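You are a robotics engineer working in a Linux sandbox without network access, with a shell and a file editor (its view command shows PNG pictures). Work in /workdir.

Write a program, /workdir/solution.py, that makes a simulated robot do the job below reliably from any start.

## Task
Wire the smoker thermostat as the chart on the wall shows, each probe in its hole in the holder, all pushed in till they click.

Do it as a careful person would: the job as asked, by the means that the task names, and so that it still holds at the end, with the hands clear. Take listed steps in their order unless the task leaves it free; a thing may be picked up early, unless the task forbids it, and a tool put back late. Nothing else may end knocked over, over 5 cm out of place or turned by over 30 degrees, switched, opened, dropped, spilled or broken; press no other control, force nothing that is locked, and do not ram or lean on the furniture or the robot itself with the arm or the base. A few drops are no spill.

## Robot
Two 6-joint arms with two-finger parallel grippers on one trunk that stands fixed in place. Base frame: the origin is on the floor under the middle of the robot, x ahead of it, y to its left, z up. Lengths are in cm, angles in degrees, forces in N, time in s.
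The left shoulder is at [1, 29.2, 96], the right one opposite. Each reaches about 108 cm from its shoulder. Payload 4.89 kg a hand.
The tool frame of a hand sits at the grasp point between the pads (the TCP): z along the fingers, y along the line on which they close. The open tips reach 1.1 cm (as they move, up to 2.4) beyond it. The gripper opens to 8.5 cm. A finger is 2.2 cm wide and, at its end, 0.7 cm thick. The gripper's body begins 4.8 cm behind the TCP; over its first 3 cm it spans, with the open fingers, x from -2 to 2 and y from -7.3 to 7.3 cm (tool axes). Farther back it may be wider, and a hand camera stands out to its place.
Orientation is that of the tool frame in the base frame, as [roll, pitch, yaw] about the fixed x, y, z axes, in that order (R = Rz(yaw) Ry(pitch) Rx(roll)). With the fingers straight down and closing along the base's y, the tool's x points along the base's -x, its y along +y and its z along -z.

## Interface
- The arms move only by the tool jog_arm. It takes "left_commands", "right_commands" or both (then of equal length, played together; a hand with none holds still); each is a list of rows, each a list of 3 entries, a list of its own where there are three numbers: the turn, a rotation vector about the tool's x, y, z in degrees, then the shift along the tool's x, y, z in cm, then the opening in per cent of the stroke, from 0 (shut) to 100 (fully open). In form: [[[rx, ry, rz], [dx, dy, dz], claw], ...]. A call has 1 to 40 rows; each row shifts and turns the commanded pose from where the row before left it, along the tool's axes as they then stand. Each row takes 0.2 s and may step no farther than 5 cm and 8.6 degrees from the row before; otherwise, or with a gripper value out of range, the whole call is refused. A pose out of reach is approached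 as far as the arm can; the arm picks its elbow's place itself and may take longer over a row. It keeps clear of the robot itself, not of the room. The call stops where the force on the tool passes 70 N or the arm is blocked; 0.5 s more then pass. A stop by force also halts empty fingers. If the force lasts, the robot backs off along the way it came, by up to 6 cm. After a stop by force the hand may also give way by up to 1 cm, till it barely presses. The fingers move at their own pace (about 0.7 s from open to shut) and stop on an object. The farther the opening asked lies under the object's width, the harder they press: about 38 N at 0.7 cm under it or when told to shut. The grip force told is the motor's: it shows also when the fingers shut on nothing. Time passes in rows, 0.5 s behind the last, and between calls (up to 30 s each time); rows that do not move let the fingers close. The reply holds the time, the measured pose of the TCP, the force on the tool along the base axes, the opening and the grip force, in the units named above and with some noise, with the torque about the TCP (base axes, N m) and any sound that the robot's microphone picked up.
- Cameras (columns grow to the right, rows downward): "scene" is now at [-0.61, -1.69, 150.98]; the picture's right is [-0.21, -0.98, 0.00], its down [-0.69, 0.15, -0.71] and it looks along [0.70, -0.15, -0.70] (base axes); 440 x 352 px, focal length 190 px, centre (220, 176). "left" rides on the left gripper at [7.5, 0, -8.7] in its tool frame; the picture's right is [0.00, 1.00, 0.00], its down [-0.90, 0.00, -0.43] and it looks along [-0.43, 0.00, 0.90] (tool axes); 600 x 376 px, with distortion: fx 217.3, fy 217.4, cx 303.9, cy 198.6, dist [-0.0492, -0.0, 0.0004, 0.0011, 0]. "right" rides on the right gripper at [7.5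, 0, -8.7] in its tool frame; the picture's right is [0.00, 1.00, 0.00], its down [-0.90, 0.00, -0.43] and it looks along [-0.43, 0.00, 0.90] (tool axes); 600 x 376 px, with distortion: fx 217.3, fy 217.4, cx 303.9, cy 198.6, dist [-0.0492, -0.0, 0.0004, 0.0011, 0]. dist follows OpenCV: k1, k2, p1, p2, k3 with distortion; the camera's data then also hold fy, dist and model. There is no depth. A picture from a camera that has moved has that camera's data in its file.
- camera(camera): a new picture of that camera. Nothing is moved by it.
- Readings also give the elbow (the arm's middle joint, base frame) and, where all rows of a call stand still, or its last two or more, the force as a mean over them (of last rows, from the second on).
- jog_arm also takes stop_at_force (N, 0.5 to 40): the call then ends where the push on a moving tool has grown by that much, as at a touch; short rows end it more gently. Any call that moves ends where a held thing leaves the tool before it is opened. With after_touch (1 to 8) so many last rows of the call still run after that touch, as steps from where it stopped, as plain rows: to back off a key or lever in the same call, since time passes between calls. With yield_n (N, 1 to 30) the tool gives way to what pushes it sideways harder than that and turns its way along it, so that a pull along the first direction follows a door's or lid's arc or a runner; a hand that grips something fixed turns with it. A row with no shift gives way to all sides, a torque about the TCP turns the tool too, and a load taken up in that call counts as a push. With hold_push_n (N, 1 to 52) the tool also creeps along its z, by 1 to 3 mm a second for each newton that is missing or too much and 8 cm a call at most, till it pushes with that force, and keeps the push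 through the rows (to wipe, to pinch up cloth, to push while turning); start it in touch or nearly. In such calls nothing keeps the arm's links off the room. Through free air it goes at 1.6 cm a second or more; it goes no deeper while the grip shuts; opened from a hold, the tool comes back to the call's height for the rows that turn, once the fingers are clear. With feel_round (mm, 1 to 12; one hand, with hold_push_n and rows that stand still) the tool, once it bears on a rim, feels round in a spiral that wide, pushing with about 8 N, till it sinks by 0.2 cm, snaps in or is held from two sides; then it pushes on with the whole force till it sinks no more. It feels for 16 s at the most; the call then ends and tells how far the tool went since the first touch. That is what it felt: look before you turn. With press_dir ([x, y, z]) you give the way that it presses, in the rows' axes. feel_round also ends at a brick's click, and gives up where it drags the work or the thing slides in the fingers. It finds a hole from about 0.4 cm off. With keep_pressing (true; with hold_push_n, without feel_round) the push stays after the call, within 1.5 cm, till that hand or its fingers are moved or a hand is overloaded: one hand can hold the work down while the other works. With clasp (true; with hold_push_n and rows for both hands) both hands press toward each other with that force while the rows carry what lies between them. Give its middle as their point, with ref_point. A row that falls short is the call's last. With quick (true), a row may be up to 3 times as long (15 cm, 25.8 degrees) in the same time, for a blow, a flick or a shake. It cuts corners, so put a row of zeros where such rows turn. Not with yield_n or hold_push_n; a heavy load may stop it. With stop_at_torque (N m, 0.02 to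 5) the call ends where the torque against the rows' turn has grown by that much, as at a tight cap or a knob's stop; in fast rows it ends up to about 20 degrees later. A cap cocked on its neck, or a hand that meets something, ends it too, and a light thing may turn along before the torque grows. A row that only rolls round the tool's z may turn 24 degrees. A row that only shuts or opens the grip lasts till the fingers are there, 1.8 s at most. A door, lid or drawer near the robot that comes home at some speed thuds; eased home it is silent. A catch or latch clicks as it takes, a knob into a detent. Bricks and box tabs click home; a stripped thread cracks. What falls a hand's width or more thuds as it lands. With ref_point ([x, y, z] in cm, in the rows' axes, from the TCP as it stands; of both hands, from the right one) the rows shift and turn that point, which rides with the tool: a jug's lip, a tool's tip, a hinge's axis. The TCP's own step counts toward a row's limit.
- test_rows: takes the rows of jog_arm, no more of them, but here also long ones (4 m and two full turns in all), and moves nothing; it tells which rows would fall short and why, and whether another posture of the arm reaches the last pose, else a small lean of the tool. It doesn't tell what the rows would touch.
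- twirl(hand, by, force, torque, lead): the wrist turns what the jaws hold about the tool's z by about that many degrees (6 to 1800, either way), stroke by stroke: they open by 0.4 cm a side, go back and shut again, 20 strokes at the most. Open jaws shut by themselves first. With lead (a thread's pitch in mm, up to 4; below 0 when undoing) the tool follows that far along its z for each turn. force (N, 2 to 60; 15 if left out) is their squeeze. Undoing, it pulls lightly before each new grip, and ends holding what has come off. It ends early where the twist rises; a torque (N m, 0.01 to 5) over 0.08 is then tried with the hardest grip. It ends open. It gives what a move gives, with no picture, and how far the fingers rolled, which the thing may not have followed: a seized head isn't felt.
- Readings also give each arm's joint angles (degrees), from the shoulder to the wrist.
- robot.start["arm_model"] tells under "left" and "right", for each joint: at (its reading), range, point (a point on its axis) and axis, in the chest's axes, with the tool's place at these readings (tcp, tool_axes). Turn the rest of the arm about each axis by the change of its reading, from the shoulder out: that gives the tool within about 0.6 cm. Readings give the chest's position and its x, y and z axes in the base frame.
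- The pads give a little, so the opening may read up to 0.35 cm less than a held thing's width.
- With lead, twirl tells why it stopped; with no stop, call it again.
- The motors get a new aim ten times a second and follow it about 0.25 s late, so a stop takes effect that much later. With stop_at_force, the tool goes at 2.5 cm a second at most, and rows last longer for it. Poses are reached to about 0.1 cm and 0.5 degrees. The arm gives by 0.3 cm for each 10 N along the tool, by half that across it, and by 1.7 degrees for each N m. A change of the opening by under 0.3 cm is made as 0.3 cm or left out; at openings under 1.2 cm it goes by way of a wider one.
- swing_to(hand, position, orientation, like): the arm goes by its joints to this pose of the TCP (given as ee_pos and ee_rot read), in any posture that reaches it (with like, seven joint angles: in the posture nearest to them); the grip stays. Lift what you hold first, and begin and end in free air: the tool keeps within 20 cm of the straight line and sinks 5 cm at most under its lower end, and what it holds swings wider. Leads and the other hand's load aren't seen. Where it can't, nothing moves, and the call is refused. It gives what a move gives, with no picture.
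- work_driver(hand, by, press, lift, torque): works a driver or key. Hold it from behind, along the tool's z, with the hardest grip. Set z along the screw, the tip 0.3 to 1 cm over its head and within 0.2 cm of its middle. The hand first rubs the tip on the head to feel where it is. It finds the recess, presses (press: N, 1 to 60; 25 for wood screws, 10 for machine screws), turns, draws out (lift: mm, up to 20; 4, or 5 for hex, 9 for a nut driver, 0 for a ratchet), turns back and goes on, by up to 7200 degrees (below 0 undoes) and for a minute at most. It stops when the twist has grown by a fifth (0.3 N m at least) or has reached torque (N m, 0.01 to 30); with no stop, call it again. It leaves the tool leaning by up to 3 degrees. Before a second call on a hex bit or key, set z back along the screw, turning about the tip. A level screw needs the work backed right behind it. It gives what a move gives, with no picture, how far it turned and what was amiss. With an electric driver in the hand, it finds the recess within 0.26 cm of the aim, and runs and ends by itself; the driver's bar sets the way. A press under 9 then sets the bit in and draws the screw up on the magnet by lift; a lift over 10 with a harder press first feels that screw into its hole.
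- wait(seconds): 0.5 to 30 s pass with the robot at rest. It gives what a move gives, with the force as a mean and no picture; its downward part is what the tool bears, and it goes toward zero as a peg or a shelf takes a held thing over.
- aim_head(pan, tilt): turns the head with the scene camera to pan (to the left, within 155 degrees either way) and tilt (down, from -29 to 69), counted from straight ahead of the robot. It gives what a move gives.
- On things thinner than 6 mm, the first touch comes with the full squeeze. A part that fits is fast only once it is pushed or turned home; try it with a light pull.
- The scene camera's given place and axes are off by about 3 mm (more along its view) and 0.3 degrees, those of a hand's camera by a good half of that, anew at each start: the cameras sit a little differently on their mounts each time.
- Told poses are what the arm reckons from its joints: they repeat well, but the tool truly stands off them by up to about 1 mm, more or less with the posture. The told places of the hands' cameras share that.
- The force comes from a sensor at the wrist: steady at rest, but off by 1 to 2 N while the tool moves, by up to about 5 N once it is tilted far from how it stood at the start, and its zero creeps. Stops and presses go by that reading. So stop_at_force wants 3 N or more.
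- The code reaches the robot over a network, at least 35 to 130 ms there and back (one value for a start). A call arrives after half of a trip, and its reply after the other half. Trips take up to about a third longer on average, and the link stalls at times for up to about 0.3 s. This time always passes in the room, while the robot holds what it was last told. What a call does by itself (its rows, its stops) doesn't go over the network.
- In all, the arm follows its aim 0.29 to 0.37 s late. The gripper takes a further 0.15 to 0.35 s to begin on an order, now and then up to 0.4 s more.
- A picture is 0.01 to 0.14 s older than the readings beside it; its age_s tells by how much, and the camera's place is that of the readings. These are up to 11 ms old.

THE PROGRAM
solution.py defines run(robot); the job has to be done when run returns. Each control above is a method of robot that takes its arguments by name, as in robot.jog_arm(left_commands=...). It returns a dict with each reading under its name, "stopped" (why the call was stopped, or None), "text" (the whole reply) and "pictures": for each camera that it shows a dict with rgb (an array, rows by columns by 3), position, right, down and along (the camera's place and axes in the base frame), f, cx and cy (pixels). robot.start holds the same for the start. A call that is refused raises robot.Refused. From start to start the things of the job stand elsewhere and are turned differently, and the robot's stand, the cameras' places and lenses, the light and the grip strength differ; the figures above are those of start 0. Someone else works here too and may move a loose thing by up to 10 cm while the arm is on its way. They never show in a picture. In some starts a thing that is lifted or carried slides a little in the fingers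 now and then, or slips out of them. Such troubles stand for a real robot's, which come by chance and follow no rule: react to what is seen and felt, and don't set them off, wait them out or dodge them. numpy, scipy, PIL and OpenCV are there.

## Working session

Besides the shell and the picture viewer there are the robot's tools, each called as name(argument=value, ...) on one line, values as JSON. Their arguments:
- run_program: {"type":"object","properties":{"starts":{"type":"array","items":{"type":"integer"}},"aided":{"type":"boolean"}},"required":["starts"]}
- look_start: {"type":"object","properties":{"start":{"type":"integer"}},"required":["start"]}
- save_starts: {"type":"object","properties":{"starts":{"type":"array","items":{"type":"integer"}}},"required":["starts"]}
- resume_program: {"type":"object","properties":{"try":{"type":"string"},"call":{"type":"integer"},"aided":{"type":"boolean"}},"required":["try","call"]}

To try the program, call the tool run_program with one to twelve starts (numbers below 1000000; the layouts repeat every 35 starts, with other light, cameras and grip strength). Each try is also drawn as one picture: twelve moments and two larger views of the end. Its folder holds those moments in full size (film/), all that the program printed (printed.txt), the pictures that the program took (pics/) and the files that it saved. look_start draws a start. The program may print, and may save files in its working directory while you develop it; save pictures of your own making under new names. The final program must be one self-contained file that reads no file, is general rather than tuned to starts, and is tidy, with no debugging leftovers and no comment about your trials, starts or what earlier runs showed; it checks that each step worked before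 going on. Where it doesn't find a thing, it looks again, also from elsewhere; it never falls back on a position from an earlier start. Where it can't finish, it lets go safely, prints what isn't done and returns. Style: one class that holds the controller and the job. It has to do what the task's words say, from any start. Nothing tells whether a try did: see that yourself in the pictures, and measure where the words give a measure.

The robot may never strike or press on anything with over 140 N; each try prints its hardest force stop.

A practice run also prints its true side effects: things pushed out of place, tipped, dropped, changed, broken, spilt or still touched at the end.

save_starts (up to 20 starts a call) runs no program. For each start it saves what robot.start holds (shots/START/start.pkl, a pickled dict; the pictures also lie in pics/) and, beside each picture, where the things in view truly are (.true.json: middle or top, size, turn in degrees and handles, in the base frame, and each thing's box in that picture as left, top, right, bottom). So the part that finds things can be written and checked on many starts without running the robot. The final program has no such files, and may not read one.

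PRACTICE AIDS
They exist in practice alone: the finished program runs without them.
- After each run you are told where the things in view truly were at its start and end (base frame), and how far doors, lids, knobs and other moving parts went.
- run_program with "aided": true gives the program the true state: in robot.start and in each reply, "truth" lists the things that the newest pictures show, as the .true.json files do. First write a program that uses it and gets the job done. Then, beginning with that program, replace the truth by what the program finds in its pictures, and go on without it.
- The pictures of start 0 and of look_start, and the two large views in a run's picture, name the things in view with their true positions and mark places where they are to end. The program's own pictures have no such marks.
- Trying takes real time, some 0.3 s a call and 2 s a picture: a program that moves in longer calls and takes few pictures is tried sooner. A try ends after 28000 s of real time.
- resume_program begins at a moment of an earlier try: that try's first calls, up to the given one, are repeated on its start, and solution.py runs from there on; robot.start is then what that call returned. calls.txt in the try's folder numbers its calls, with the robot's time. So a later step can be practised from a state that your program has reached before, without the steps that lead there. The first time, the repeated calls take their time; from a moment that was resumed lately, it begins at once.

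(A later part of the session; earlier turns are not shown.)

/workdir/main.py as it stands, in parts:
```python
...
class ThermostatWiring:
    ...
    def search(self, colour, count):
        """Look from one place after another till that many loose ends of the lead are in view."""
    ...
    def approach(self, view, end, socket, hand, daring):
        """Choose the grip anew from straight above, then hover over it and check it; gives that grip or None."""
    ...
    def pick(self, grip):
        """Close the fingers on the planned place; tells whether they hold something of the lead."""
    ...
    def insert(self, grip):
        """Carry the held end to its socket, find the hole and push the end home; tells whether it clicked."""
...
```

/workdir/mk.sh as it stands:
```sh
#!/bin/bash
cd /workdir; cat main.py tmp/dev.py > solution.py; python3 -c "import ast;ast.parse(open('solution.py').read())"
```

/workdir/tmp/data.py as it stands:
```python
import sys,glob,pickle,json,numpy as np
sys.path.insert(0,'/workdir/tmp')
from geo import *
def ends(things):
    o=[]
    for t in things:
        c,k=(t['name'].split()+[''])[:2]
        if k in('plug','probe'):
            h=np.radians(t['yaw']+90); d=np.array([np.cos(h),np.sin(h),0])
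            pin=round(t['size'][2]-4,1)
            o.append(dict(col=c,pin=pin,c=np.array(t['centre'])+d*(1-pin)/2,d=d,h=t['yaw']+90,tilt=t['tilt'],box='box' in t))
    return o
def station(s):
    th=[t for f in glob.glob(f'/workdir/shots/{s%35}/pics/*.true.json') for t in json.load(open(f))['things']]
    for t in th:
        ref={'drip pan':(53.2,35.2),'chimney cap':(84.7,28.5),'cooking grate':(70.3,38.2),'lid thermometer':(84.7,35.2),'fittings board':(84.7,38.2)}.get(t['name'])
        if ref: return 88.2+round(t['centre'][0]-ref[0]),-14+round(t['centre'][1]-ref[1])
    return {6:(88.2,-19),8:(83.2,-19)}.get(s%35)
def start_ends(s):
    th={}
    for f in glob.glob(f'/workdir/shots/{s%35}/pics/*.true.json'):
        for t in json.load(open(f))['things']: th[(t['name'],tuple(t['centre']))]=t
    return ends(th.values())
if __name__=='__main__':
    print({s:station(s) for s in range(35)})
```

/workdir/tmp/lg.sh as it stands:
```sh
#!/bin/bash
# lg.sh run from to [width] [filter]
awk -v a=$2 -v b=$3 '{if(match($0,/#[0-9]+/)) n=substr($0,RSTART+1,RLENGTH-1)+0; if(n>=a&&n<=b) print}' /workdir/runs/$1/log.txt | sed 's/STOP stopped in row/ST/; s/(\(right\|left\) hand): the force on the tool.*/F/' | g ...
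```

```bash
cd /workdir; sed -n 720,1040p main.py; cat tmp/dev.py
```

```text
        grip = checked or (grip if daring else None)
        if grip:
            ahead = np.arange(2.2, self.SOCKETS[socket][1] + 2.0, 0.3)
            grip.covered = any(self.share(view, view.clutter, end.place, end.heading, along, [-0.9, -0.7, 0.7, 0.9]) > 0.3
                               for along in ahead)
        return grip

    def check_grip(self, view, close, grip, daring):
        """The grip as a close view bears it out or corrects it, or None."""
        end = grip.end
        if grip.behind:
            around = np.linspace(-0.5, 0.5, 5)
            return grip if self.share(close, close.paint[end.colour], grip.place, 0, around, around) > 0.1 else None
        ends = self.find_ends([close], end.colour, end.place, 4.0)
        if not ends:
            return None
        seen = min(ends, key=lambda seen: np.linalg.norm(seen.place - end.place))
        if np.linalg.norm(seen.place - end.place) < 0.9 and abs(self.wrap(seen.heading - end.heading)) < 12:
            change = (seen.place - end.place) / 2
            grip.place, grip.position = grip.place + change, grip.position + change
            return grip
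        # The views disagree: the end is off the bench top, or it has moved.
        raised = self.refine(end, [view, close])
        if raised.match < 0.5 or raised.place[2] < 1.0:
            return None
        return self.plan(view, [(raised, grip.socket, 0.0)], daring, [grip.hand])

    def pick(self, grip):
        """Close the fingers on the planned place; tells whether they hold something of the lead."""
        hand, landing = grip.hand, grip.position + grip.entry
        self.set_opening(hand, grip.opening)
        if not self.move(hand, landing + [0, 0, self.HOVER - 1.5], grip.rotation, guard=self.TOUCH):
            return False
        self.move(hand, landing + [0, 0, 1.6], guard=self.TOUCH)
        if grip.entry.any():
            self.move(hand, landing + [0, 0, 0.2], guard=self.TOUCH, step=0.25)
            self.move(hand, grip.position + [0, 0, max(0.2, self.pose(hand)[0][2] - landing[2])], guard=self.TOUCH, step=0.4)
        self.move(hand, grip.position, guard=self.TOUCH, step=0.25)
        if np.linalg.norm(self.pose(hand)[0] - grip.position) > 0.6:
            return False
        self.set_opening(hand, 0.0)
        width = self.state[hand + "_opening"]
        if not (0.1 < width < 0.8 if grip.behind else 0.5 < width < grip.opening - 0.3) or self.wrong_colour(grip):
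            self.set_opening(hand, grip.opening)
            return False
        # The pads centre the plug and line it up; the rest follows from where it lay.
        position, rotation = self.pose(hand)
        grip.held = (grip.place - position) @ rotation * [1, 0, 1]
        axis = self.direction(grip.heading) @ rotation
        grip.tilt = np.degrees(np.arctan2(axis[2], -axis[0]))
        grip.direct &= self.holding(hand)
        return True

    def wrong_colour(self, grip):
        """Whether what is between the fingers plainly belongs to another lead."""
        view = self.classify(self.look(grip.hand))
        foreign = self.foreign(view, grip.end.colour)
        return self.share(view, foreign, grip.place, grip.heading, np.linspace(-0.3, 1.8, 8), [-0.2, 0, 0.2]) > 0.7

    def carry(self, grip, place, heading, guard=None, step=3.0):
        """Bring the held point of the lead to a place, with the hand at that heading."""
        rotation = self.attitude(heading, grip.tilt)
        return self.move(grip.hand, place - rotation @ grip.held, rotation, guard or self.GUARD, step)

    def held_place(self, grip):
        position, rotation = self.pose(grip.hand)
        return position + rotation @ grip.held

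    def lift_clear(self, grip):
        """Slip the end out from under any cable that crosses it, lift it, and draw back to where it can turn."""
        hand, pin = grip.hand, self.SOCKETS[grip.socket][1]
        ahead = self.direction(grip.heading + grip.flip)
        slip = -max(pin + 3.0, -grip.entry @ ahead) * ahead if grip.covered or grip.entry @ ahead < 0 else grip.entry
        grip.covered, grip.entry = False, np.zeros(3)
        position, rotation = self.aim[hand]
        while np.linalg.norm(slip) > 1 and self.hand_clearance(position + slip, rotation, 1.5) < 0.5:
            slip = 0.7 * slip
        if np.linalg.norm(slip) > 1:
            if not (self.shift(hand, [0, 0, 0.25], guard=self.GUARD) and self.shift(hand, slip, guard=self.GUARD)):
                return False
        if not self.shift(hand, [0, 0, self.CARRY - self.held_place(grip)[2]], guard=self.GUARD):
            return False
        back = -(pin + 2.8) - self.held_place(grip)[0]
        return back > -0.5 or self.shift(hand, [back, 0, 0], guard=self.GUARD)

    def lower(self, grip, height):
        """Lower what is held till it is at that height or bears on something, and let it go."""
        hand = grip.hand
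        drop = self.held_place(grip)[2] - height
        if drop < 2.5 or self.shift(hand, [0, 0, 1.5 - drop], guard=self.TOUCH):
            self.shift(hand, [0, 0, height - self.held_place(grip)[2]], guard=self.TOUCH, step=0.3)
        self.set_opening(hand, 3.0)

    def drag_back(self, grip):
        """Pull the held cable away from the devices, so that its end trails and points at them."""
        if self.shift(grip.hand, [0, 0, 4.0], guard=self.GUARD):
            place = self.held_place(grip)
            goal = np.array([max(min(place[0] - 5, -5 - self.SOCKETS[grip.socket][1] - grip.behind), -25), np.clip(place[1], -32, 32), place[2]])
            self.carry(grip, goal, grip.heading)
        self.lower(grip, 0.5)

    def put_down(self, view, grip, wish, scatter):
        """Lay the held end on a free patch of bench near the wished (x, y, heading), where it is easy to take."""
        hand, pin = grip.hand, self.SOCKETS[grip.socket][1]
        heading = np.copysign(max(100.0, abs(grip.heading)), grip.heading) if grip.flip else wish[2]
        rotations = self.attitude(heading, grip.tilt), self.attitude(heading, self.TILTS[1])
        tether = [self.socket_place(name) for name in self.seated & set(self.CHART[grip.end.colour])]
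        along, across, spots = np.arange(-3, pin + 2, 0.3), np.arange(-3, 3, 0.3), []
        for dx, dy in product(np.arange(-12, 7, 2.0), np.arange(-30, 31, 1.5)):
            x, y, _ = spot = np.array([wish[0] + dx, wish[1] + dy, self.HANDLE_RADIUS])
            tip = spot + (self.HANDLE + pin) * self.direction(heading + grip.flip)
            if (-22 < x < -4 and -36 < y < 33 and self.distance(tip[None], self.DEVICES) > 2.5
                    and all(np.linalg.norm(spot - socket) < 25 for socket in tether)):
                crowd = self.share(view, view.clutter, spot, heading + grip.flip, along, across)
                spots.append((scatter * (60 * crowd + self.random.random()) + np.hypot(dx, dy) / 5, spot))
        for _, spot in sorted(spots, key=lambda spot: spot[0]):
            poses = [(spot - rotation @ grip.held, rotation) for rotation in rotations]
            if all(self.hand_clearance(*pose, 3.0) > 1 and self.arm_cost(hand, *pose) < 3 for pose in poses):
                if not (self.lift_clear(grip) and self.carry(grip, np.array([*spot[:2], self.CARRY]), heading)):
                    self.give_way(hand)
                break
        self.lower(grip, self.HANDLE_RADIUS + 0.05)

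    def let_go(self, view, grip, wish, scatter):
        """Leave whatever the fingers hold where it will be easier to take."""
        if grip.behind:
            self.drag_back(grip)
        elif self.state[grip.hand + "_opening"] > 0.1:
            self.put_down(view, grip, wish, scatter)
        self.set_opening(grip.hand, 3.0)

    def socket_aim(self, socket):
        """A socket's place, corrected sideways by where the last plugs went in."""
        return self.socket_place(socket) + [0, np.mean(self.socket_shifts[-3:] or 0.0), 0]

    def seat_pose(self, socket, tilt):
        """The hand's pose on the handle of a plug that is home."""
        rotation = self.attitude(0, tilt)
        return self.socket_aim(socket) - [self.HANDLE + self.GRIP_BACK, 0, 0] - 2.1 * rotation[:, 2], rotation

    def insert(self, grip):
        """Carry the held end to its socket, find the hole and push the end home; tells whether it clicked."""
        hand, (y, pin) = grip.hand, self.SOCKETS[grip.socket]
        # Where the held point is when the pin's tip is at the socket's mouth.
        mouth = self.socket_aim(grip.socket) - [self.GRIP_BACK + self.HANDLE + pin, 0, 0]
        arrived = self.lift_clear(grip) and self.carry(grip, np.array([mouth[0] - 2.3, mouth[1], self.CARRY]), 0)
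        grip.heading = self.heading_of(self.aim[hand][1])
        # A first touch on the plain front over the socket tells how far the pin stands out of the fingers.
        front = mouth[0] + 1.0
        for offset in [(0, 1.2), *self.SEARCH]:
            if not (arrived and self.holding(hand) and self.carry(grip, mouth + [-0.9, *offset], 0)):
                return False
            self.sight(grip, *offset)
            self.clicked = False
            self.carry(grip, mouth + [1.7, *offset], 0, self.POKE, 0.15)
            reached = self.held_place(grip)[0]
            if reached > front + 0.15:
                if self.seat(grip, front):
                    self.socket_shifts.append(self.held_place(grip)[1] - y)
                    return True
                self.draw_back(grip, mouth[0] - 2.0)
                return False
            front = min(front, reached)
            self.draw_back(grip, mouth[0] - 0.9)
        return False

    def draw_back(self, grip, x):
        self.shift(grip.hand, [x - self.held_place(grip)[0], 0, 0], guard=self.PUSH)

    def seat(self, grip, front):
        """Work a pin that has entered its hole home; tells whether it clicked."""
        hand, pin = grip.hand, self.SOCKETS[grip.socket][1]
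        for attempt in range(2):
            if attempt or self.held_place(grip)[0] < front + min(pin - 0.8, 0.5):
                self.ease_in(hand)
            if self.holding(hand) and self.push_home(hand, front + pin - self.held_place(grip)[0]):
                return True
            # The fingers may have slid off the handle, or along it.
            if not self.holding(hand) or self.held_place(grip)[0] > front + pin - 0.1:
                return self.press_again(hand, grip.socket, grip.tilt) and self.clicked
        return False

    def ease_in(self, hand):
        """Free a pin that binds in its hole: the wrist circles and gives way under a light push."""
        inward = self.pose(hand)[1][0].tolist()
        self.jog(hand, [(np.zeros(3), np.zeros(3))] * 2, hold_push_n=self.POKE, feel_round=3, press_dir=inward)
        self.aim[hand] = self.pose(hand)

    def sight(self, grip, y, z):
        pass

    def push_force(self, hand):
        return -(np.array(self.state[hand + "_contact_force"]) @ self.axes)[0]

    def push_home(self, hand, way):
        """Push the plug on by the way that is left and firmly against its seat; tells whether it clicked."""
        seat = self.pose(hand)[0][0] + way
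        if way > 2.0:
            self.shift(hand, [way - 1.4, 0, 0], guard=self.PUSH / 2, step=0.3)
        self.shift(hand, [seat + 1.2 - self.pose(hand)[0][0], 0, 0], guard=self.PUSH, step=0.15)
        for _ in range(2):
            if not (self.clicked or self.state["stopped"]) and self.push_force(hand) < self.PUSH - 2:
                self.shift(hand, [0.3, 0, 0], step=0.15)
        if self.push_force(hand) > 6:
            self.shift(hand, [-0.03 * (self.push_force(hand) - 4), 0, 0])
        return self.clicked

    def press_again(self, hand, socket, tilt):
        """Grip a plug that sticks in its socket, however far out, and push it home; tells whether one was there."""
        position, rotation = self.seat_pose(socket, tilt)
        for out in np.arange(0.3, self.SOCKETS[socket][1], 1.8):
            self.set_opening(hand, 2.5)
            self.travel(hand, position - [out, 0, 0] - 6 * rotation[:, 2], rotation)
            self.move(hand, position - [out, 0, 0], guard=self.TOUCH, step=0.4)
            self.set_opening(hand, 0.0)
            if 1.2 < self.state[hand + "_opening"] < 2.2:
                self.push_home(hand, out + 1.0)
                return True
        return False

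    def secure(self, socket):
        """Make sure of a plug that may have come loose; tells whether it is in its socket."""
        pose = self.seat_pose(socket, self.TILTS[0])
        hand = min(self.arms, key=lambda hand: self.arm_cost(hand, *pose) + 0.7 * (hand != self.working))
        found = self.press_again(hand, socket, self.TILTS[0])
        self.set_opening(hand, 2.5)
        return found

    # ------------------------------------------------------------------ the job

    def take(self, view, choices, failures):
        """Pick up one of the ends, more freely after each failure; gives the grip or None."""
        if not choices:
            return None
        daring = 2.0 * max(0, failures - 1)
        grip = self.plan(view, choices, daring, list(self.arms))
        end, socket = (grip.end, grip.socket) if grip else choices[failures % len(choices)][:2]
        grip = self.approach(view, end, socket, grip.hand if grip else self.nearer_hand(end.place[1]), daring)
        return grip if grip and self.pick(grip) else None

    def make_room(self, colour):
        """Lay a lead's ends beyond the right end of the row, where no wired lead will hang over them."""
        for rank, wish in enumerate(self.SIDING):
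            for failures in range(3):
                view, ends = self.search(colour, 2)
                choices = sorted(self.choices(ends, self.CHART[colour]), key=lambda choice: choice[0].place[1])
                if len(choices) < 2 or choices[1][0].place[1] < self.SIDING[1][1] + 2:
                    return
                if choices[rank][0].place[1] < wish[1] + 2:
                    break
                grip = self.take(view, [choices[rank]], failures)
                if grip:
                    self.let_go(view, grip, wish, scatter=0.05)
                    if not grip.behind:
                        break

    def wire(self, colour):
        """Put both ends of a lead into their sockets."""
        failures = 0
        while failures < 8:
            sockets = [name for name in self.CHART[colour] if name not in self.seated]
            if not sockets:
                return
            view, ends = self.search(colour, len(sockets))
            grip = self.take(view, self.choices(ends, sockets), failures)
            if grip is None:
                failures += 1 if ends else 4
            elif grip.direct and self.insert(grip):
                self.set_opening(grip.hand, 2.5)
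                self.seated.add(grip.socket)
                print(f"{colour} lead: clicked into {grip.socket}")
                failures = 0
            else:
                failures += 1
                y, pin = self.SOCKETS[grip.socket]
                self.let_go(view, grip, (-10 - pin / 2, y, 0.0), scatter=1.0)

    def inspect(self):
        """Look at the plugs from above; gives the sockets at which the right colour shows."""
        handle = self.raster(np.linspace(-2.8, -1.8, 6), np.linspace(-0.35, 0.35, 5), 0.3)
        shown = set()
        for y in (-15.0, 2.0, 20.0):
            view = self.classify(self.look_down(self.nearer_hand(y), np.array([-8.5, y, 0.0])), with_seated=True)
            shown |= {name for colour, names in self.CHART.items() for name in names
                      if self.sample(view, view.paint[colour], self.socket_place(name) + handle).mean() > 0.4}
        return shown

    def withdraw(self, hand):
        """Set down anything that the hand still holds and take the hand away."""
        if not self.opening[hand]:
            self.shift(hand, [0, 0, 2.8 - self.pose(hand)[0][2]], guard=self.TOUCH, step=0.3)
            self.set_opening(hand, 3.0)
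        self.park(hand)

    def run(self):
        try:
            self.locate()
            self.make_room("yellow")
            for _ in range(3):
                for colour in self.CHART:
                    self.wire(colour)
                shown = self.inspect()
                doubtful, self.doubtful = self.doubtful | (shown ^ self.seated), set()
                secured = {name for name in self.SOCKETS if name in doubtful and self.secure(name)}
                self.seated = (self.seated & shown) | secured
                if len(self.seated) == len(self.SOCKETS) and not self.doubtful:
                    break
        except (RuntimeError, ValueError, self.robot.Refused) as trouble:
            print("stopped:", trouble)
        if self.working:
            self.withdraw(self.working)
        missing = [f"{colour} lead in {name}" for colour, names in self.CHART.items() for name in names
                   if name not in self.seated]
        print("not done: " + ", ".join(missing) if missing else "all five leads are wired")


def run(robot):
    ThermostatWiring(robot).run()


# ---------------------------------------------------------------- dev layer (not part of the final program)
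import pickle, traceback, time
np.set_printoptions(precision=2, suppress=True, linewidth=200)
LOG = open("log.txt", "w")
def log(*a):
    print(*a, file=LOG, flush=True)

class Spy:
    def __init__(s, robot):
        s.r = robot; s.start = robot.start; s.Refused = robot.Refused; s.n = 0; s.pic = -1; s.truth = None
    def __getattr__(s, name):
        f = getattr(s.r, name)
        def call(**k):
            r = f(**k); s.n += 1
            for line in str(r.get("text", "")).split("\n"):
                if "leant" in line: log("   LEAN", f"#{s.n}", line)
            if s.n == 750: raise RuntimeError('dev limit')
            if name == "camera":
                s.pic += 1; s.last = r; s.truth = r.get("truth")
            return r
        return call

def true_ends(c):
    o = []
    T = c.robot.truth
    if isinstance(T, dict): T = T.get("things", [])
    for t in T or []:
        col, k = (t["name"].split() + [""])[:2]
        if k in ("plug", "probe"):
            h = np.radians(t["yaw"] + 90); d = np.array([np.cos(h), np.sin(h), 0]); pin = round(t["size"][2] - 4, 1)
            for sg in (1, -1):
                o.append(dict(col=col, pin=pin, c=(np.array(t["centre"]) + sg * d * (1 - pin) / 2 - c.origin) @ c.axes, h=t["yaw"] + 90 * sg, tilt=t["tilt"]))
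    return o

def show(x):
    if isinstance(x, SimpleNamespace) and hasattr(x, "rotation"):
        return (f"grip[{getattr(x,'hand','?')} {x.end.colour}->{getattr(x,'socket','?')} at {x.place} h{x.heading:.0f} skew{ThermostatWiring.wrap(x.heading-x.flip-x.end.heading):.0f} t{x.tilt:.0f} "
                f"en{np.linalg.norm(x.entry):.1f} cov{getattr(x,'covered','?')} flip{x.flip} behind{x.behind} op{x.opening} direct{int(x.direct)} cost{x.cost:.1f}]")
    if isinstance(x, SimpleNamespace) and hasattr(x, "match"):
        return f"end[{x.colour} {x.place} h{x.heading:.0f} p{x.pitch:.0f} m{x.match:.2f} pin{x.long_pin:.2f}]"
    if isinstance(x, SimpleNamespace): return "view"
    if isinstance(x, (list, tuple)): return "(" + ", ".join(map(show, x)) + ")"
    return str(x)

class Dev(ThermostatWiring):
    def jog(s, hand, steps, **o):
        ok = super().jog(hand, steps, **o)
        p, R = s.pose(hand); st = s.state
        log(f"   . #{s.robot.n} t{st['clock']:.0f} {hand[0]} n{len(steps)} g{o.get('stop_at_force','-')} p{p} h{np.degrees(np.arctan2(-R[0,1],R[1,1])):.0f} F{np.round(st[hand+'_contact_force'],1)} op{st[hand+'_opening']:.2f}",
            ("STOP " + (str(st["stopped"])[:60] if "force on the tool change" in str(st["stopped"]) else str(st["stopped"]))) if st["stopped"] else "", st.get("heard") or "")
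        return ok
    def look(s, hand):
        v = super().look(hand)
        v.id = s.robot.pic
        pickle.dump(dict(pic=s.robot.last["pictures"][hand], hand=hand, state={k: x for k, x in s.state.items() if k not in ("pictures",)},
                         origin=s.origin, axes=s.axes, seated=set(s.seated), truth=s.robot.truth), open(f"v{v.id:03d}.pkl", "wb"))
        log(f"  look v{v.id:03d} #{s.robot.n} {hand} {v.tool[0]}")
        return v
    def sight(s, grip, y, z):
        if z == 1.2:
            v = s.look(grip.hand); hp = s.held_place(grip)
            T = [t for t in true_ends(s) if t["col"] == grip.end.colour and abs(s.wrap(t["h"])) < 90]
            if T:
                t = min(T, key=lambda t: np.linalg.norm(t["c"] - hp))
                log("  inhand", grip.socket, "off", t["c"] - hp - [s.GRIP_BACK, 0, 0], "h", s.wrap(t["h"]), "tilt", t["tilt"])
    def note(s, x):
        log('  shares', {k: round(float(v), 2) for k, v in x.items()})
    def find_ends(s, views, colour, *a):
        E = super().find_ends(views, colour, *a)
        T = [t for t in true_ends(s) if t["col"] == colour]
        for e in E:
            x = ""
            if T:
                t = min(T, key=lambda t: np.linalg.norm(t["c"] - e.place) + abs(s.wrap(e.heading - t["h"])) / 200)
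                x = f"true pin{t['pin']} err{e.place - t['c']} dh{s.wrap(e.heading - t['h']):.0f} tilt{t['tilt']}"
            log("  found", show(e), x)
        if not E: log("  found nothing", colour, [(t["c"], t["h"]) for t in T])
        return E

def traced(name):
    base = getattr(ThermostatWiring, name)
    def f(s, *a, **k):
        if name not in QUIET: log(f"> {name} #{s.robot.n}", *map(show, a))
        r = base(s, *a, **k)
        log(f"< {name} #{s.robot.n}", show(r))
        return r
    setattr(Dev, name, f)
QUIET = ("plan", "fit_sockets", "find_battery", "approach", "pick", "push_home")
for name in "make_room wire search plan approach pick insert push_home put_down fit_sockets find_battery locate inspect press_again secure drag_back seat ease_in".split():
    if hasattr(ThermostatWiring, name): traced(name)

def run(robot):
    c = Dev(Spy(robot))
    try:
        c.run()
    except Exception:
        traceback.print_exc(); log(traceback.format_exc())
    log("origin", c.origin, c.socket_shifts)
    print("calls", c.robot.n, "pics", c.robot.pic + 1, "clock", c.state["clock"])
```

```bash
cd /workdir; ./mk.sh; ls runs | tail -50 | tr '\n' ' '; echo; python3 tmp/sum.py 022; for r in runs/015_* runs/021_* runs/022_*; do n=$(grep -c "^< search.*None" $r/log.txt); m=$(grep -c "^< approach.*None" $r/log.txt); k=$(grep -c "^> drag_back" $r/log.txt); p=$(grep -c "^< pick.*False" $r/log.txt); i=$(grep -c "^< insert.*False" $r/log.txt); d=$(grep -c "^> put_down" $r/log.txt); echo "$r searchNone $n approachNone $m drag $k pickF $p insF $i put $d"; done; cat tmp/edl.py; cat tmp/off.py
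```

```text
013_start17 013_start2 013_start21 013_start23 013_start7 013_start8 013_start9 014_start7 015_start0 015_start15 015_start16 015_start18 015_start2 015_start21 015_start24 015_start26 015_start27 015_start29 015_start4 015_start8 016_start18 017_start0 018_start0 019_start18 020_start18 021_start1 021_start10 021_start13 021_start14 021_start18 021_start19 021_start20 021_start22 021_start3 021_start30 021_start31 021_start6 022_start18 022_start32 022_start33 022_start34 022_start42 022_start45 022_start47 022_start50 022_start53 022_start56 022_start6 022_start61 023_start42 
022_start18 | room put#32 put#51 | blu C(h65) FLA(h67) | red B(h-20) PIT(h76)x4 | yel put#176 feel#217 feel#220 again#222 POI(h-5)x7FAIL#229 A(h-95 s-15) noplan noplan APP#261 noplan APP#265 noplan noplan APP#269 noplan noplan APP#273 noplan noplan APP#277 noplan noplan APP#281 noplan noplan APP#285 noplan noplan APP#289 | whi BLO(h6) FAN(h-15) | bla POW(h-11) BAT(h46)x3 | insp | yel noplan noplan APP#402 noplan noplan APP#406 noplan noplan APP#410 noplan noplan APP#414 noplan noplan APP#418 noplan noplan APP#422 noplan noplan APP#426 noplan noplan APP#430 | insp | yel noplan noplan APP#442 noplan noplan APP#446 noplan noplan APP#450 noplan noplan APP#454 noplan noplan APP#458 noplan noplan APP#462 noplan noplan APP#466 noplan noplan APP#470 | insp == ['not done: yellow lead in POINT', 'calls 478 pics 124 clock 1063.1']
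022_start32 | room put#32 put#50 | blu FLA(h-9) C(h-32) | red B(h62) PIT(h79) | yel POI(h-9) A(h-64) | whi FAN(h-31) BLO(h33) | bla POW(h-13) BAT(h62) | insp == ['all five leads are wired', 'calls 315 pics 66 clock 682.2']
022_start33 | room put#32 put#50 | blu FLA(h9) C(h-31)x3 | red B(h-8) PIT(h77) | yel POI(h-9) A(h-71)x3 | whi FAN(h15)x3 BLO(h42) | bla POW(h-31) BAT(h53) | insp == ['all five leads are wired', 'calls 317 pics 66 clock 711.2']
022_start34 | room put#32 put#50 | blu FLA(h-30) C(h-58)x7 | red feel#140 B(h13)x1FAIL#144 put#144 snag#168 B(h67 e3.0)x0FAIL#168 put#168 snag#170 snag#191 B(h12 e4.5)x0FAIL#191 put#191 snag#192 B(h12 e2.5 c) PICK#239 put#254 PIT(h14) | yel POI(h-14) A(h-64) | whi FAN(h-9) BLO(h56) | bla POW(h-7) BAT(h81) | insp P P == ['all five leads are wired', 'calls 458 pics 86 clock 1007.9']
022_start42 | room put#32 put#50 | blu feel#84 C(h-14)x4 FLA(h38) | red B(h-5 c) PIT(h61) | yel POI(h-10) A(h-63) | whi FAN(h-17) BLO(h55) | bla POW(h-10) BAT(h63) | insp == ['all five leads are wired', 'calls 320 pics 66 clock 697.1']
022_start45 | room | blu FLA(h-20) C(h-23) | red B(h64 e3.0) PIT(h75)x4 | yel POI(h-14)x3 A(h-68) | whi BLO(h11) FAN(h-37) | bla POW(h21) BAT(h63) | insp == ['all five leads are wired', 'calls 294 pics 59 clock 601.7']
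022_start47 | room put#32 | blu FLA(h0) C(h-42) | red B(h-24) PIT(h49 s-15) | yel POI(h60) A(h-65) | whi FAN(h-9) BLO(h39) | bla BAT(h29) POW(h-53) | insp == ['all five leads are wired', 'calls 298 pics 63 clock 637.1']
022_start50 | room | blu FLA(h-22) C(h-26) | red B(h-18 c) PIT(h63) | yel POI(h32) put#162 A(h-22) | whi FAN(h-12) BLO(h-6) | bla POW(h21 s-15) BAT(h55) | insp == ['all five leads are wired', 'calls 302 pics 63 clock 633.0']
022_start53 | room put#32 put#51 | blu C(h65) FLA(h67) | red B(h-20) PIT(h76) | yel feel#181 POI(h-19 s15)x3 A(h-67) | whi BLO(h5) FAN(h-15) | bla BAT(h-10) POW(h-10) | insp == ['all five leads are wired', 'calls 319 pics 66 clock 705.5']
022_start56 | room | blu FLA(h-29) C(h-62) | red B(h-15) PIT(h49 s-15) | yel drag#140 again#170 POI(h4) A(h-64) | whi FAN(h-29) BLO(h41) | bla POW(h12) BAT(h74) | insp == ['all five leads are wired', 'calls 316 pics 65 clock 698.4']
022_start6 | room put#32 put#50 | blu C(h34) FLA(h65) | red B(h26) PIT(h85) | yel POI(h-11) A(h-64) | whi FAN(h-13) BLO(h31) | bla BAT(h33) APP#289 POW(h1) | insp POP#318 P Pgone P P P P P P P P | whi BLO(h-105) | insp == ['all five leads are wired', 'calls 427 pics 78 clock 944.4']
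022_start61 | room put#32 put#50 | blu FLA(h-11) C(h-25) | red B(h-30) drag#144 again#170 PIT(h36 s-15) | yel POI(h-9) feel#227 again#231 A(h-62)FAIL#239 put#239 A(h-22) | whi BLO(h62) APP#302 APP#310 drag#323 snag#325 drag#342 snag#344 snag#362 FAN(h-34)x0FAIL#362 put#362 FAN(h-33) | bla BAT(h-13) POW(h-48) | insp P P P P P P P == ['all five leads are wired', 'calls 500 pics 93 clock 1116.1']
runs/015_start0 searchNone 0 approachNone 0 drag 1 pickF 0 insF 0 put 1
runs/015_start15 searchNone 0 approachNone 0 drag 0 pickF 0 insF 1 put 3
runs/015_start16 searchNone 0 approachNone 0 drag 0 pickF 0 insF 0 put 2
runs/015_start18 searchNone 0 approachNone 0 drag 8 pickF 1 insF 5 put 6
runs/015_start2 searchNone 0 approachNone 0 drag 0 pickF 0 insF 0 put 2
runs/015_start21 searchNone 0 approachNone 0 drag 1 pickF 0 insF 0 put 0
runs/015_start24 searchNone 0 approachNone 0 drag 0 pickF 0 insF 0 put 2
runs/015_start26 searchNone 0 approachNone 2 drag 3 pickF 1 insF 0 put 3
runs/015_start27 searchNone 0 approachNone 0 drag 0 pickF 0 insF 0 put 1
runs/015_start29 searchNone 0 approachNone 0 drag 1 pickF 0 insF 0 put 0
runs/015_start4 searchNone 0 approachNone 0 drag 0 pickF 0 insF 0 put 2
runs/015_start8 searchNone 0 approachNone 0 drag 0 pickF 0 insF 0 put 3
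runs/021_start1 searchNone 0 approachNone 0 drag 0 pickF 0 insF 1 put 1
runs/021_start10 searchNone 0 approachNone 0 drag 0 pickF 0 insF 1 put 1
runs/021_start13 searchNone 0 approachNone 0 drag 0 pickF 0 insF 0 put 2
runs/021_start14 searchNone 0 approachNone 0 drag 0 pickF 2 insF 0 put 2
runs/021_start18 searchNone 0 approachNone 0 drag 1 pickF 0 insF 15 put 17
runs/021_start19 searchNone 0 approachNone 0 drag 0 pickF 0 insF 0 put 0
runs/021_start20 searchNone 0 approachNone 0 drag 0 pickF 0 insF 0 put 2
runs/021_start22 searchNone 0 approachNone 0 drag 0 pickF 0 insF 0 put 2
runs/021_start3 searchNone 0 approachNone 0 drag 0 pickF 0 insF 0 put 2
runs/021_start30 searchNone 0 approachNone 0 drag 0 pickF 0 insF 0 put 2
runs/021_start31 searchNone 0 approachNone 0 drag 0 pickF 0 insF 0 put 3
runs/021_start6 searchNone 0 approachNone 0 drag 0 pickF 0 insF 4 put 4
runs/022_start18 searchNone 0 approachNone 24 drag 0 pickF 0 insF 1 put 3
runs/022_start32 searchNone 0 approachNone 0 drag 0 pickF 0 insF 0 put 2
runs/022_start33 searchNone 0 approachNone 0 drag 0 pickF 0 insF 0 put 2
runs/022_start34 searchNone 0 approachNone 0 drag 0 pickF 1 insF 3 put 6
runs/022_start42 searchNone 0 approachNone 0 drag 0 pickF 0 insF 0 put 2
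runs/022_start45 searchNone 0 approachNone 0 drag 0 pickF 0 insF 0 put 0
runs/022_start47 searchNone 0 approachNone 0 drag 0 pickF 0 insF 0 put 1
runs/022_start50 searchNone 0 approachNone 0 drag 0 pickF 0 insF 0 put 1
runs/022_start53 searchNone 0 approachNone 0 drag 0 pickF 0 insF 0 put 2
runs/022_start56 searchNone 0 approachNone 0 drag 1 pickF 0 insF 0 put 0
runs/022_start6 searchNone 0 approachNone 1 drag 0 pickF 0 insF 0 put 2
runs/022_start61 searchNone 0 approachNone 2 drag 3 pickF 0 insF 2 put 4
import re
s=open('/workdir/main.py').read()
def rep(a,b,n=1):
    global s
    assert s.count(a)==n,(s.count(a),a)
    s=s.replace(a,b)
def method(name,new):
    global s
    m=re.search(r'(    @staticmethod\n)?    def '+name+r'\(.*?(?=\n    def |\n    @static|\n    # ----|\n\ndef )',s,re.S); assert m,name
    s=s[:m.start()]+new.strip('\n')+'\n'+s[m.end():]
def save(): open('/workdir/main.py','w').write(s)
# offline helpers: build views from saved replies
import sys; sys.path[:0]=['/workdir','/workdir/tmp']
from data import *
import importlib, main
from main import ThermostatWiring as TW
from scipy.spatial.transform import Rotation
np.set_printoptions(precision=2,suppress=True,linewidth=200)
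class Fake:
    Refused=ValueError
    def __init__(s): s.start=pickle.load(open('/workdir/shots/0/start.pkl','rb'))
    def camera(s,camera): return {'pictures':{camera:s.pic}}
def ctl(X=0,Y=0):
    c=TW(Fake()); c.origin=np.array([X,Y,74.]); return c
def view(c,p,hand='left',opening=8.5):
    # tool pose from the camera pose
    Rc=np.array([p['right'],p['down'],p['along']]).T
    Rt=np.array([[0,1,0],[-0.9026,0,-0.4305],[-0.4305,0,0.9026]]).T
    R=Rc@Rt.T; P=p['position']-R@[7.47,0,-8.65]
    c.state=dict(c.state); c.state[hand+'_ee_pos']=P; c.state[hand+'_ee_rot']=Rotation.from_matrix(R).as_euler('xyz',degrees=True); c.state[hand+'_opening']=opening
    c.robot.pic=p; v=c.look(hand); v.rgb=p['rgb']; return v
def pk(f):
    r=pickle.load(open(f,'rb')); return list(r['pictures'].values())[0]
def loadv(d,i):
    r=pickle.load(open(f'/workdir/runs/{d}/v{i:03d}.pkl','rb')); c=ctl(); c.origin,c.axes,c.seated=r['origin'],r['axes'],r['seated']; c.state={**c.state,**r['state']}; c.robot.pic=r['pic']
    v=c.look(r['hand']); v.rgb=r['pic']['rgb']; v.truth=r['truth']; return c,v
```

```bash
cd /workdir; grep -n "look v\|^> search\|^< plan" runs/022_start18/log.txt | sed -n 95,125p | cut -c1-150; cat tmp/tr.py; cat tmp/vm.py; python3 tmp/vm.py 2 1.3 0 022_start18:46,47,48,49
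```

```text
463:> search #273 yellow 1
465:  look v055 #275 right [-12.05 -10.87  21.02]
470:< plan #275 None
472:  look v056 #277 right [-5.03 -0.96 19.89]
474:< plan #277 None
476:> search #277 yellow 1
478:  look v057 #279 right [-12.01 -10.87  20.96]
483:< plan #279 None
485:  look v058 #281 right [-4.99 -0.88 19.94]
487:< plan #281 None
489:> search #281 yellow 1
491:  look v059 #283 right [-12.03 -10.84  21.03]
496:< plan #283 None
498:  look v060 #285 right [-5.02 -0.89 19.91]
500:< plan #285 None
502:> search #285 yellow 1
504:  look v061 #287 right [-12.04 -10.87  21.01]
508:< plan #287 None
510:  look v062 #289 right [-5.03 -0.9  19.94]
512:< plan #289 None
516:> search #289 white 2
518:  look v063 #291 right [-12.     9.79  21.  ]
522:< plan #291 grip[right white->BLOWER at [-8.4  13.45  0.68] h6 skew0 t15 en0.0 cov? flip0 behind0.0 op3.0 direct1 cost0.2]
524:  look v064 #293 right [-8.2   5.2  19.97]
526:< plan #293 grip[right white->BLOWER at [-8.02 13.61  0.68] h6 skew0 t15 en0.0 cov? flip0 behind0.0 op3.0 direct1 cost0.0]
530:  look v065 #297 right [-8.54 13.53  9.7 ]
537:  look v066 #302 right [-8.74 13.48  2.72]
543:  look v067 #306 right [-4.2  15.81  8.28]
555:> search #312 white 1
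558:  look v068 #315 right [-12.18   9.78  20.8 ]
561:< plan #315 grip[right white->FAN at [-7.35  8.68  0.68] h-15 skew0 t15 en0.0 cov? flip0 behind0.0 op3.0 direct1 cost0.5]
import sys; sys.path.insert(0,'/workdir/tmp')
from off import *
import cv2
ims=[]
for a in sys.argv[1:]:
    d,i=a.split(':'); c,v=loadv(d,int(i)); c.classify(v); im=cv2.resize(v.rgb[...,::-1].copy(),None,fx=1.3,fy=1.3)
    for col in c.CHART:
        for e in c.find_ends([v],col,np.array([-8,v.eye[1]]),34)[:2]:
            for p,h in c.trace_cable(v,e):
                u,w=c.project(v,p); cv2.circle(im,(int(u*1.3+.65),int(w*1.3+.65)),1,(0,255,0),-1)
    ims.append(im)
cv2.imwrite('tmp/a.png',np.vstack([np.hstack(ims[i:i+2]) for i in range(0,len(ims),2)]))
import sys,pickle,cv2,numpy as np,glob
# usage: vm.py cols scale crop(0/1) run:id,id ...
cols=int(sys.argv[1]); sc=float(sys.argv[2]); crop=int(sys.argv[3]); ims=[]
for a in sys.argv[4:]:
  d,ids=a.split(':')
  for i in ids.split(','):
    v=pickle.load(open(f'/workdir/runs/{d}/v{int(i):03d}.pkl','rb')); im=np.ascontiguousarray(v['pic']['rgb'][::-1,::-1,::-1])
    if crop==1: im=im[70:230,235:360]
    if crop==2: im=im[100:376,130:470]
    im=np.clip(im*(150/np.percentile(im,90)),0,255).astype(np.uint8)
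    im=cv2.resize(im,None,fx=sc,fy=sc,interpolation=cv2.INTER_CUBIC); cv2.putText(im,d[9:]+':'+i,(5,18),0,0.6,(0,255,255),1); ims.append(im)
while len(ims)%cols: ims.append(ims[0]*0)
cv2.imwrite('/workdir/tmp/a.png',np.vstack([np.hstack(ims[i:i+cols]) for i in range(0,len(ims),cols)]))
```

View /workdir/tmp/a.png

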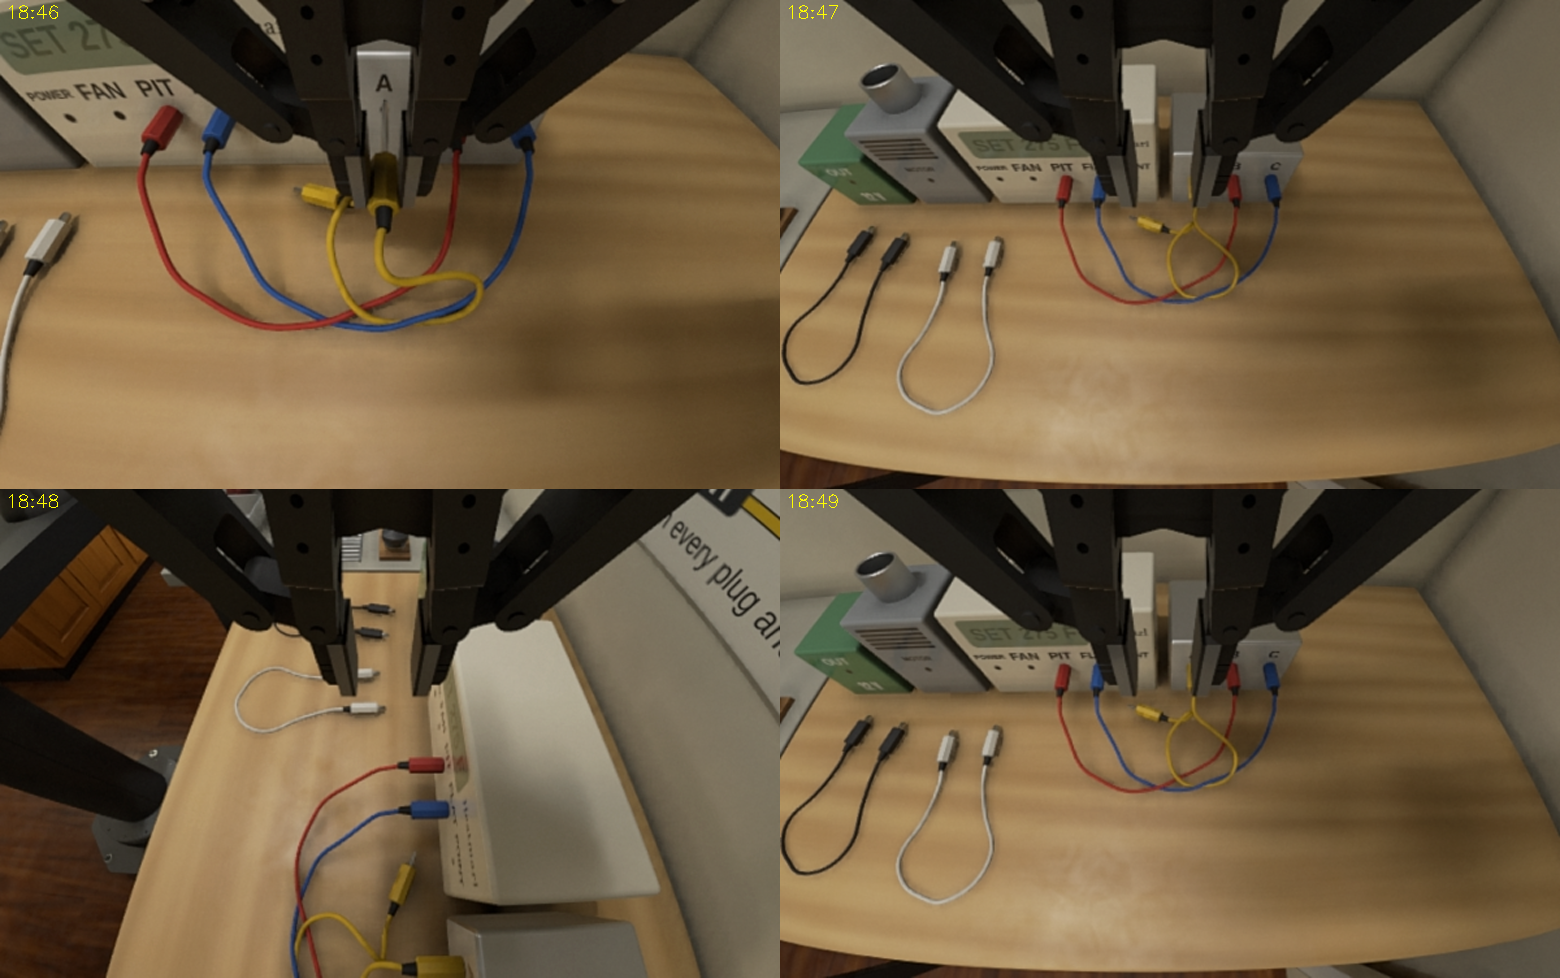

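```bash
cd /workdir; tmp/lg.sh 022_start61 219 242 170; grep -n "grasp_force\|grip" runs/022_start61/printed.txt | head -3; tmp/lg.sh 022_start18 208 231 170
```

```text
   . #219 t476 r n16 g6.0 p[ -9.62 -13.98  11.06] h0 F[-0.8 -1.5 -0.3] op1.40  
   . #220 t478 r n2 g6.0 p[ -8.26 -14.01   8.32] h0 F[-1.  -1.4  0.9] op1.40  
  look v046 #221 right [ -8.26 -14.01   8.32]
  inhand HOLDER A off [0.05 0.04 0.08] h 0.0 tilt 90
   . #222 t480 r n18 g9.0 p[ -7.09 -14.02   8.25] h0 F[-2.4 -1.   0. ] op1.40 ST 11 F
   . #223 t482 r n1 g30.0 p[ -8.23 -14.02   8.27] h0 F[ 0.7 -1.   0.1] op1.40  
   . #224 t483 r n1 g6.0 p[ -8.21 -14.     7.19] h0 F[-0.3 -1.   0.8] op1.40  
   . #225 t487 r n18 g9.0 p[ -5.56 -13.98   7.08] h-0 F[-2.  -0.5  0.3] op1.40  
> seat #225 grip[right yellow->HOLDER A at [ -5.66 -29.19   0.68] h0 skew62 t15 en0.0 covFalse flip0 behind0.0 op3.0 direct1 cost0.4] -6.5405205697286934
   . #226 t489 r n7 g15.0 p[ -5.15 -13.98   7.13] h-0 F[-1.2 -1.2  1.3] op1.40 ST 5 F
   . #227 t494 r n29 g30.0 p[ -2.84 -13.96   7.37] h-0 F[-3.5 -1.1  4.5] op1.36 ST 23 F
< push_home #227 False
> ease_in #227 right
   . #228 t499 r n2 g- p[ -1.99 -14.03   7.44] h0 F[-3.  -1.4  0.8] op1.36 ST 2 (right hand): it sank and bears again, or is held from two sides; the commanded pose is no
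< ease_in #228 None
   . #229 t501 r n8 g30.0 p[ -1.42 -14.02   7.49] h0 F[-20.9  -3.5   3.8] op1.36  
   . #230 t502 r n3 g- p[ -1.4  -14.02   7.5 ] h0 F[-30.4  -3.1   5.1] op1.36  
   . #231 t503 r n1 g- p[ -1.45 -14.02   7.47] h0 F[-4.3 -1.2  0. ] op1.36  
< push_home #231 False
> press_again #231 right HOLDER A 14.899526217348765
   . #232 t505 r n1 g- p[ -1.43 -13.95   7.43] h0 F[-4.4  0.5  0.7] op2.48  
   . #233 t509 r n3 g6.0 p[ -3.37 -14.    15.5 ] h0 F[-0.9 -1.2  0.1] op2.52  
   . #234 t510 r n1 g- p[ -4.11 -14.01  15.46] h0 F[-0.8 -1.1  0.5] op2.52  
   . #235 t512 r n1 g5.0 p[ -4.08 -13.99  12.85] h0 F[-0.9 -0.6  1.5] op2.52  
   . #236 t516 r n16 g5.0 p[ -2.51 -14.04   7.01] h0 F[-0.9 -0.5  0.6] op2.52  
   . #237 t517 r n1 g- p[ -2.51 -14.04   7.  ] h0 F[-0.6 -1.   1.1] op1.40  
   . #238 t520 r n17 g30.0 p[ -1.45 -13.98   7.01] h-0 F[-5.3 -0.8  2.6] op1.40 ST 15 F
< push_home #238 False
< press_again #238 True
< seat #238 False
   . #239 t524 r n3 g30.0 p[ -9.16 -13.98   6.77] h0 F[-0.4 -1.7  0.5] op1.40  
< insert #239 False
> put_down #239 view grip[right yellow->HOLDER A at [ -5.66 -29.19   0.68] h0 skew62 t15 en0.0 covFalse flip0 behind0.0 op3.0 direct1 cost0.4] (-12.5, -14.0, 0.0) 1.0
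   . #240 t527 r n2 g6.0 p[ -9.21 -13.99  11.17] h0 F[-0.5 -1.1  0.4] op1.40  
   . #241 t532 r n5 g6.0 p[-21.02 -11.01  11.15] h0 F[-0.4 -1.5 -0.2] op1.40  
   . #242 t536 r n3 g5.0 p[-21.05 -11.04   4.31] h0 F[-0.9 -1.   0.8] op1.40  
   . #208 t434 r n18 g9.0 p[-3.1  -7.56  6.79] h-0 F[-2.1  0.   0.6] op1.40 ST 15 F
   . #209 t436 r n1 g30.0 p[-4.57 -7.57  6.86] h-0 F[-0.5  0.2  0.3] op1.40  
   . #210 t437 r n1 g6.0 p[-4.58 -7.37  7.05] h-0 F[-0.7 -0.4  0.6] op1.40  
   . #211 t440 r n18 g9.0 p[-3.08 -7.34  7.01] h-0 F[-1.7  0.   0.5] op1.40 ST 15 F
   . #212 t442 r n1 g30.0 p[-4.6  -7.36  7.02] h-0 F[-0.1 -0.1  0.7] op1.40  
   . #213 t442 r n1 g6.0 p[-4.6  -7.8   7.11] h-0 F[-0.8  0.6  0.5] op1.40  
   . #214 t446 r n18 g9.0 p[-3.08 -7.81  7.06] h0 F[-2.   0.4  0.6] op1.40 ST 15 F
   . #215 t447 r n1 g30.0 p[-4.63 -7.81  7.02] h0 F[-0.6  0.1  0.9] op1.40  
   . #216 t448 r n1 g6.0 p[-4.6  -7.61  7.62] h0 F[-0.4  0.5  0.5] op1.40  
   . #217 t452 r n18 g9.0 p[-2.89 -7.57  7.61] h0 F[-2.1  0.4  1.3] op1.40 ST 16 F
> seat #217 grip[right yellow->POINT at [ -5.47 -12.44   0.68] h-0 skew5 t15 en0.0 covFalse flip0 behind0.0 op3.0 direct1 cost0.0] -2.52303526063026
> ease_in #217 right
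   . #218 t465 r n2 g- p[-2.55 -7.59  7.94] h-1 F[-2.  -0.7  1.7] op1.40 ST 2 (right hand): it sank and bears again, or is held from two sides; the commanded pose is now 
< ease_in #218 None
   . #219 t468 r n14 g30.0 p[-1.79 -7.59  8.31] h-1 F[-6.3  0.1  1.8] op1.40 ST 12 F
   . #220 t468 r n1 g- p[-1.8  -7.59  8.29] h-1 F[-2.2  0.2  2.1] op1.40  
< push_home #220 False
> ease_in #220 right
   . #221 t476 r n2 g- p[-1.77 -7.91  9.08] h-1 F[-11.1   3.6   3.1] op1.40  
< ease_in #221 None
   . #222 t479 r n10 g30.0 p[-1.39 -7.91  9.  ] h-0 F[-4.3  0.1  2.3] op1.36 ST 10 F
< push_home #222 False
> press_again #222 right POINT 15.199940516091056
   . #223 t481 r n1 g- p[-1.35 -7.96  8.95] h-0 F[-3.6 -1.4  0.9] op2.44  
   . #224 t484 r n3 g6.0 p[-3.34 -7.88 15.44] h-0 F[-0.2  0.3  0.1] op2.48  
   . #225 t485 r n1 g- p[-4.08 -7.6  15.53] h0 F[-0.4  0.5  0.9] op2.48  
   . #226 t487 r n1 g5.0 p[-4.09 -7.61 12.8 ] h0 F[-0.5  0.3  1.5] op2.48  
   . #227 t491 r n15 g5.0 p[-2.54 -7.59  7.  ] h0 F[-0.6  0.1  0.8] op2.48  
   . #228 t492 r n1 g- p[-2.55 -7.58  7.  ] h0 F[-0.6  0.3  1.1] op0.00  
< press_again #228 False
< seat #228 False
   . #229 t494 r n2 g30.0 p[-5.75 -7.58  7.  ] h0 F[-0.2  0.5  0.9] op0.00  
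< insert #229 False
   . #230 t496 r n1 g- p[-5.76 -7.57  7.01] h0 F[-0.1  0.1  1. ] op3.00  
> search #230 yellow 2
   . #231 t500 r n3 g6.0 p[-5.7  -7.58 15.49] h0 F[-0.3  0.2  0.9] op3.00  
```

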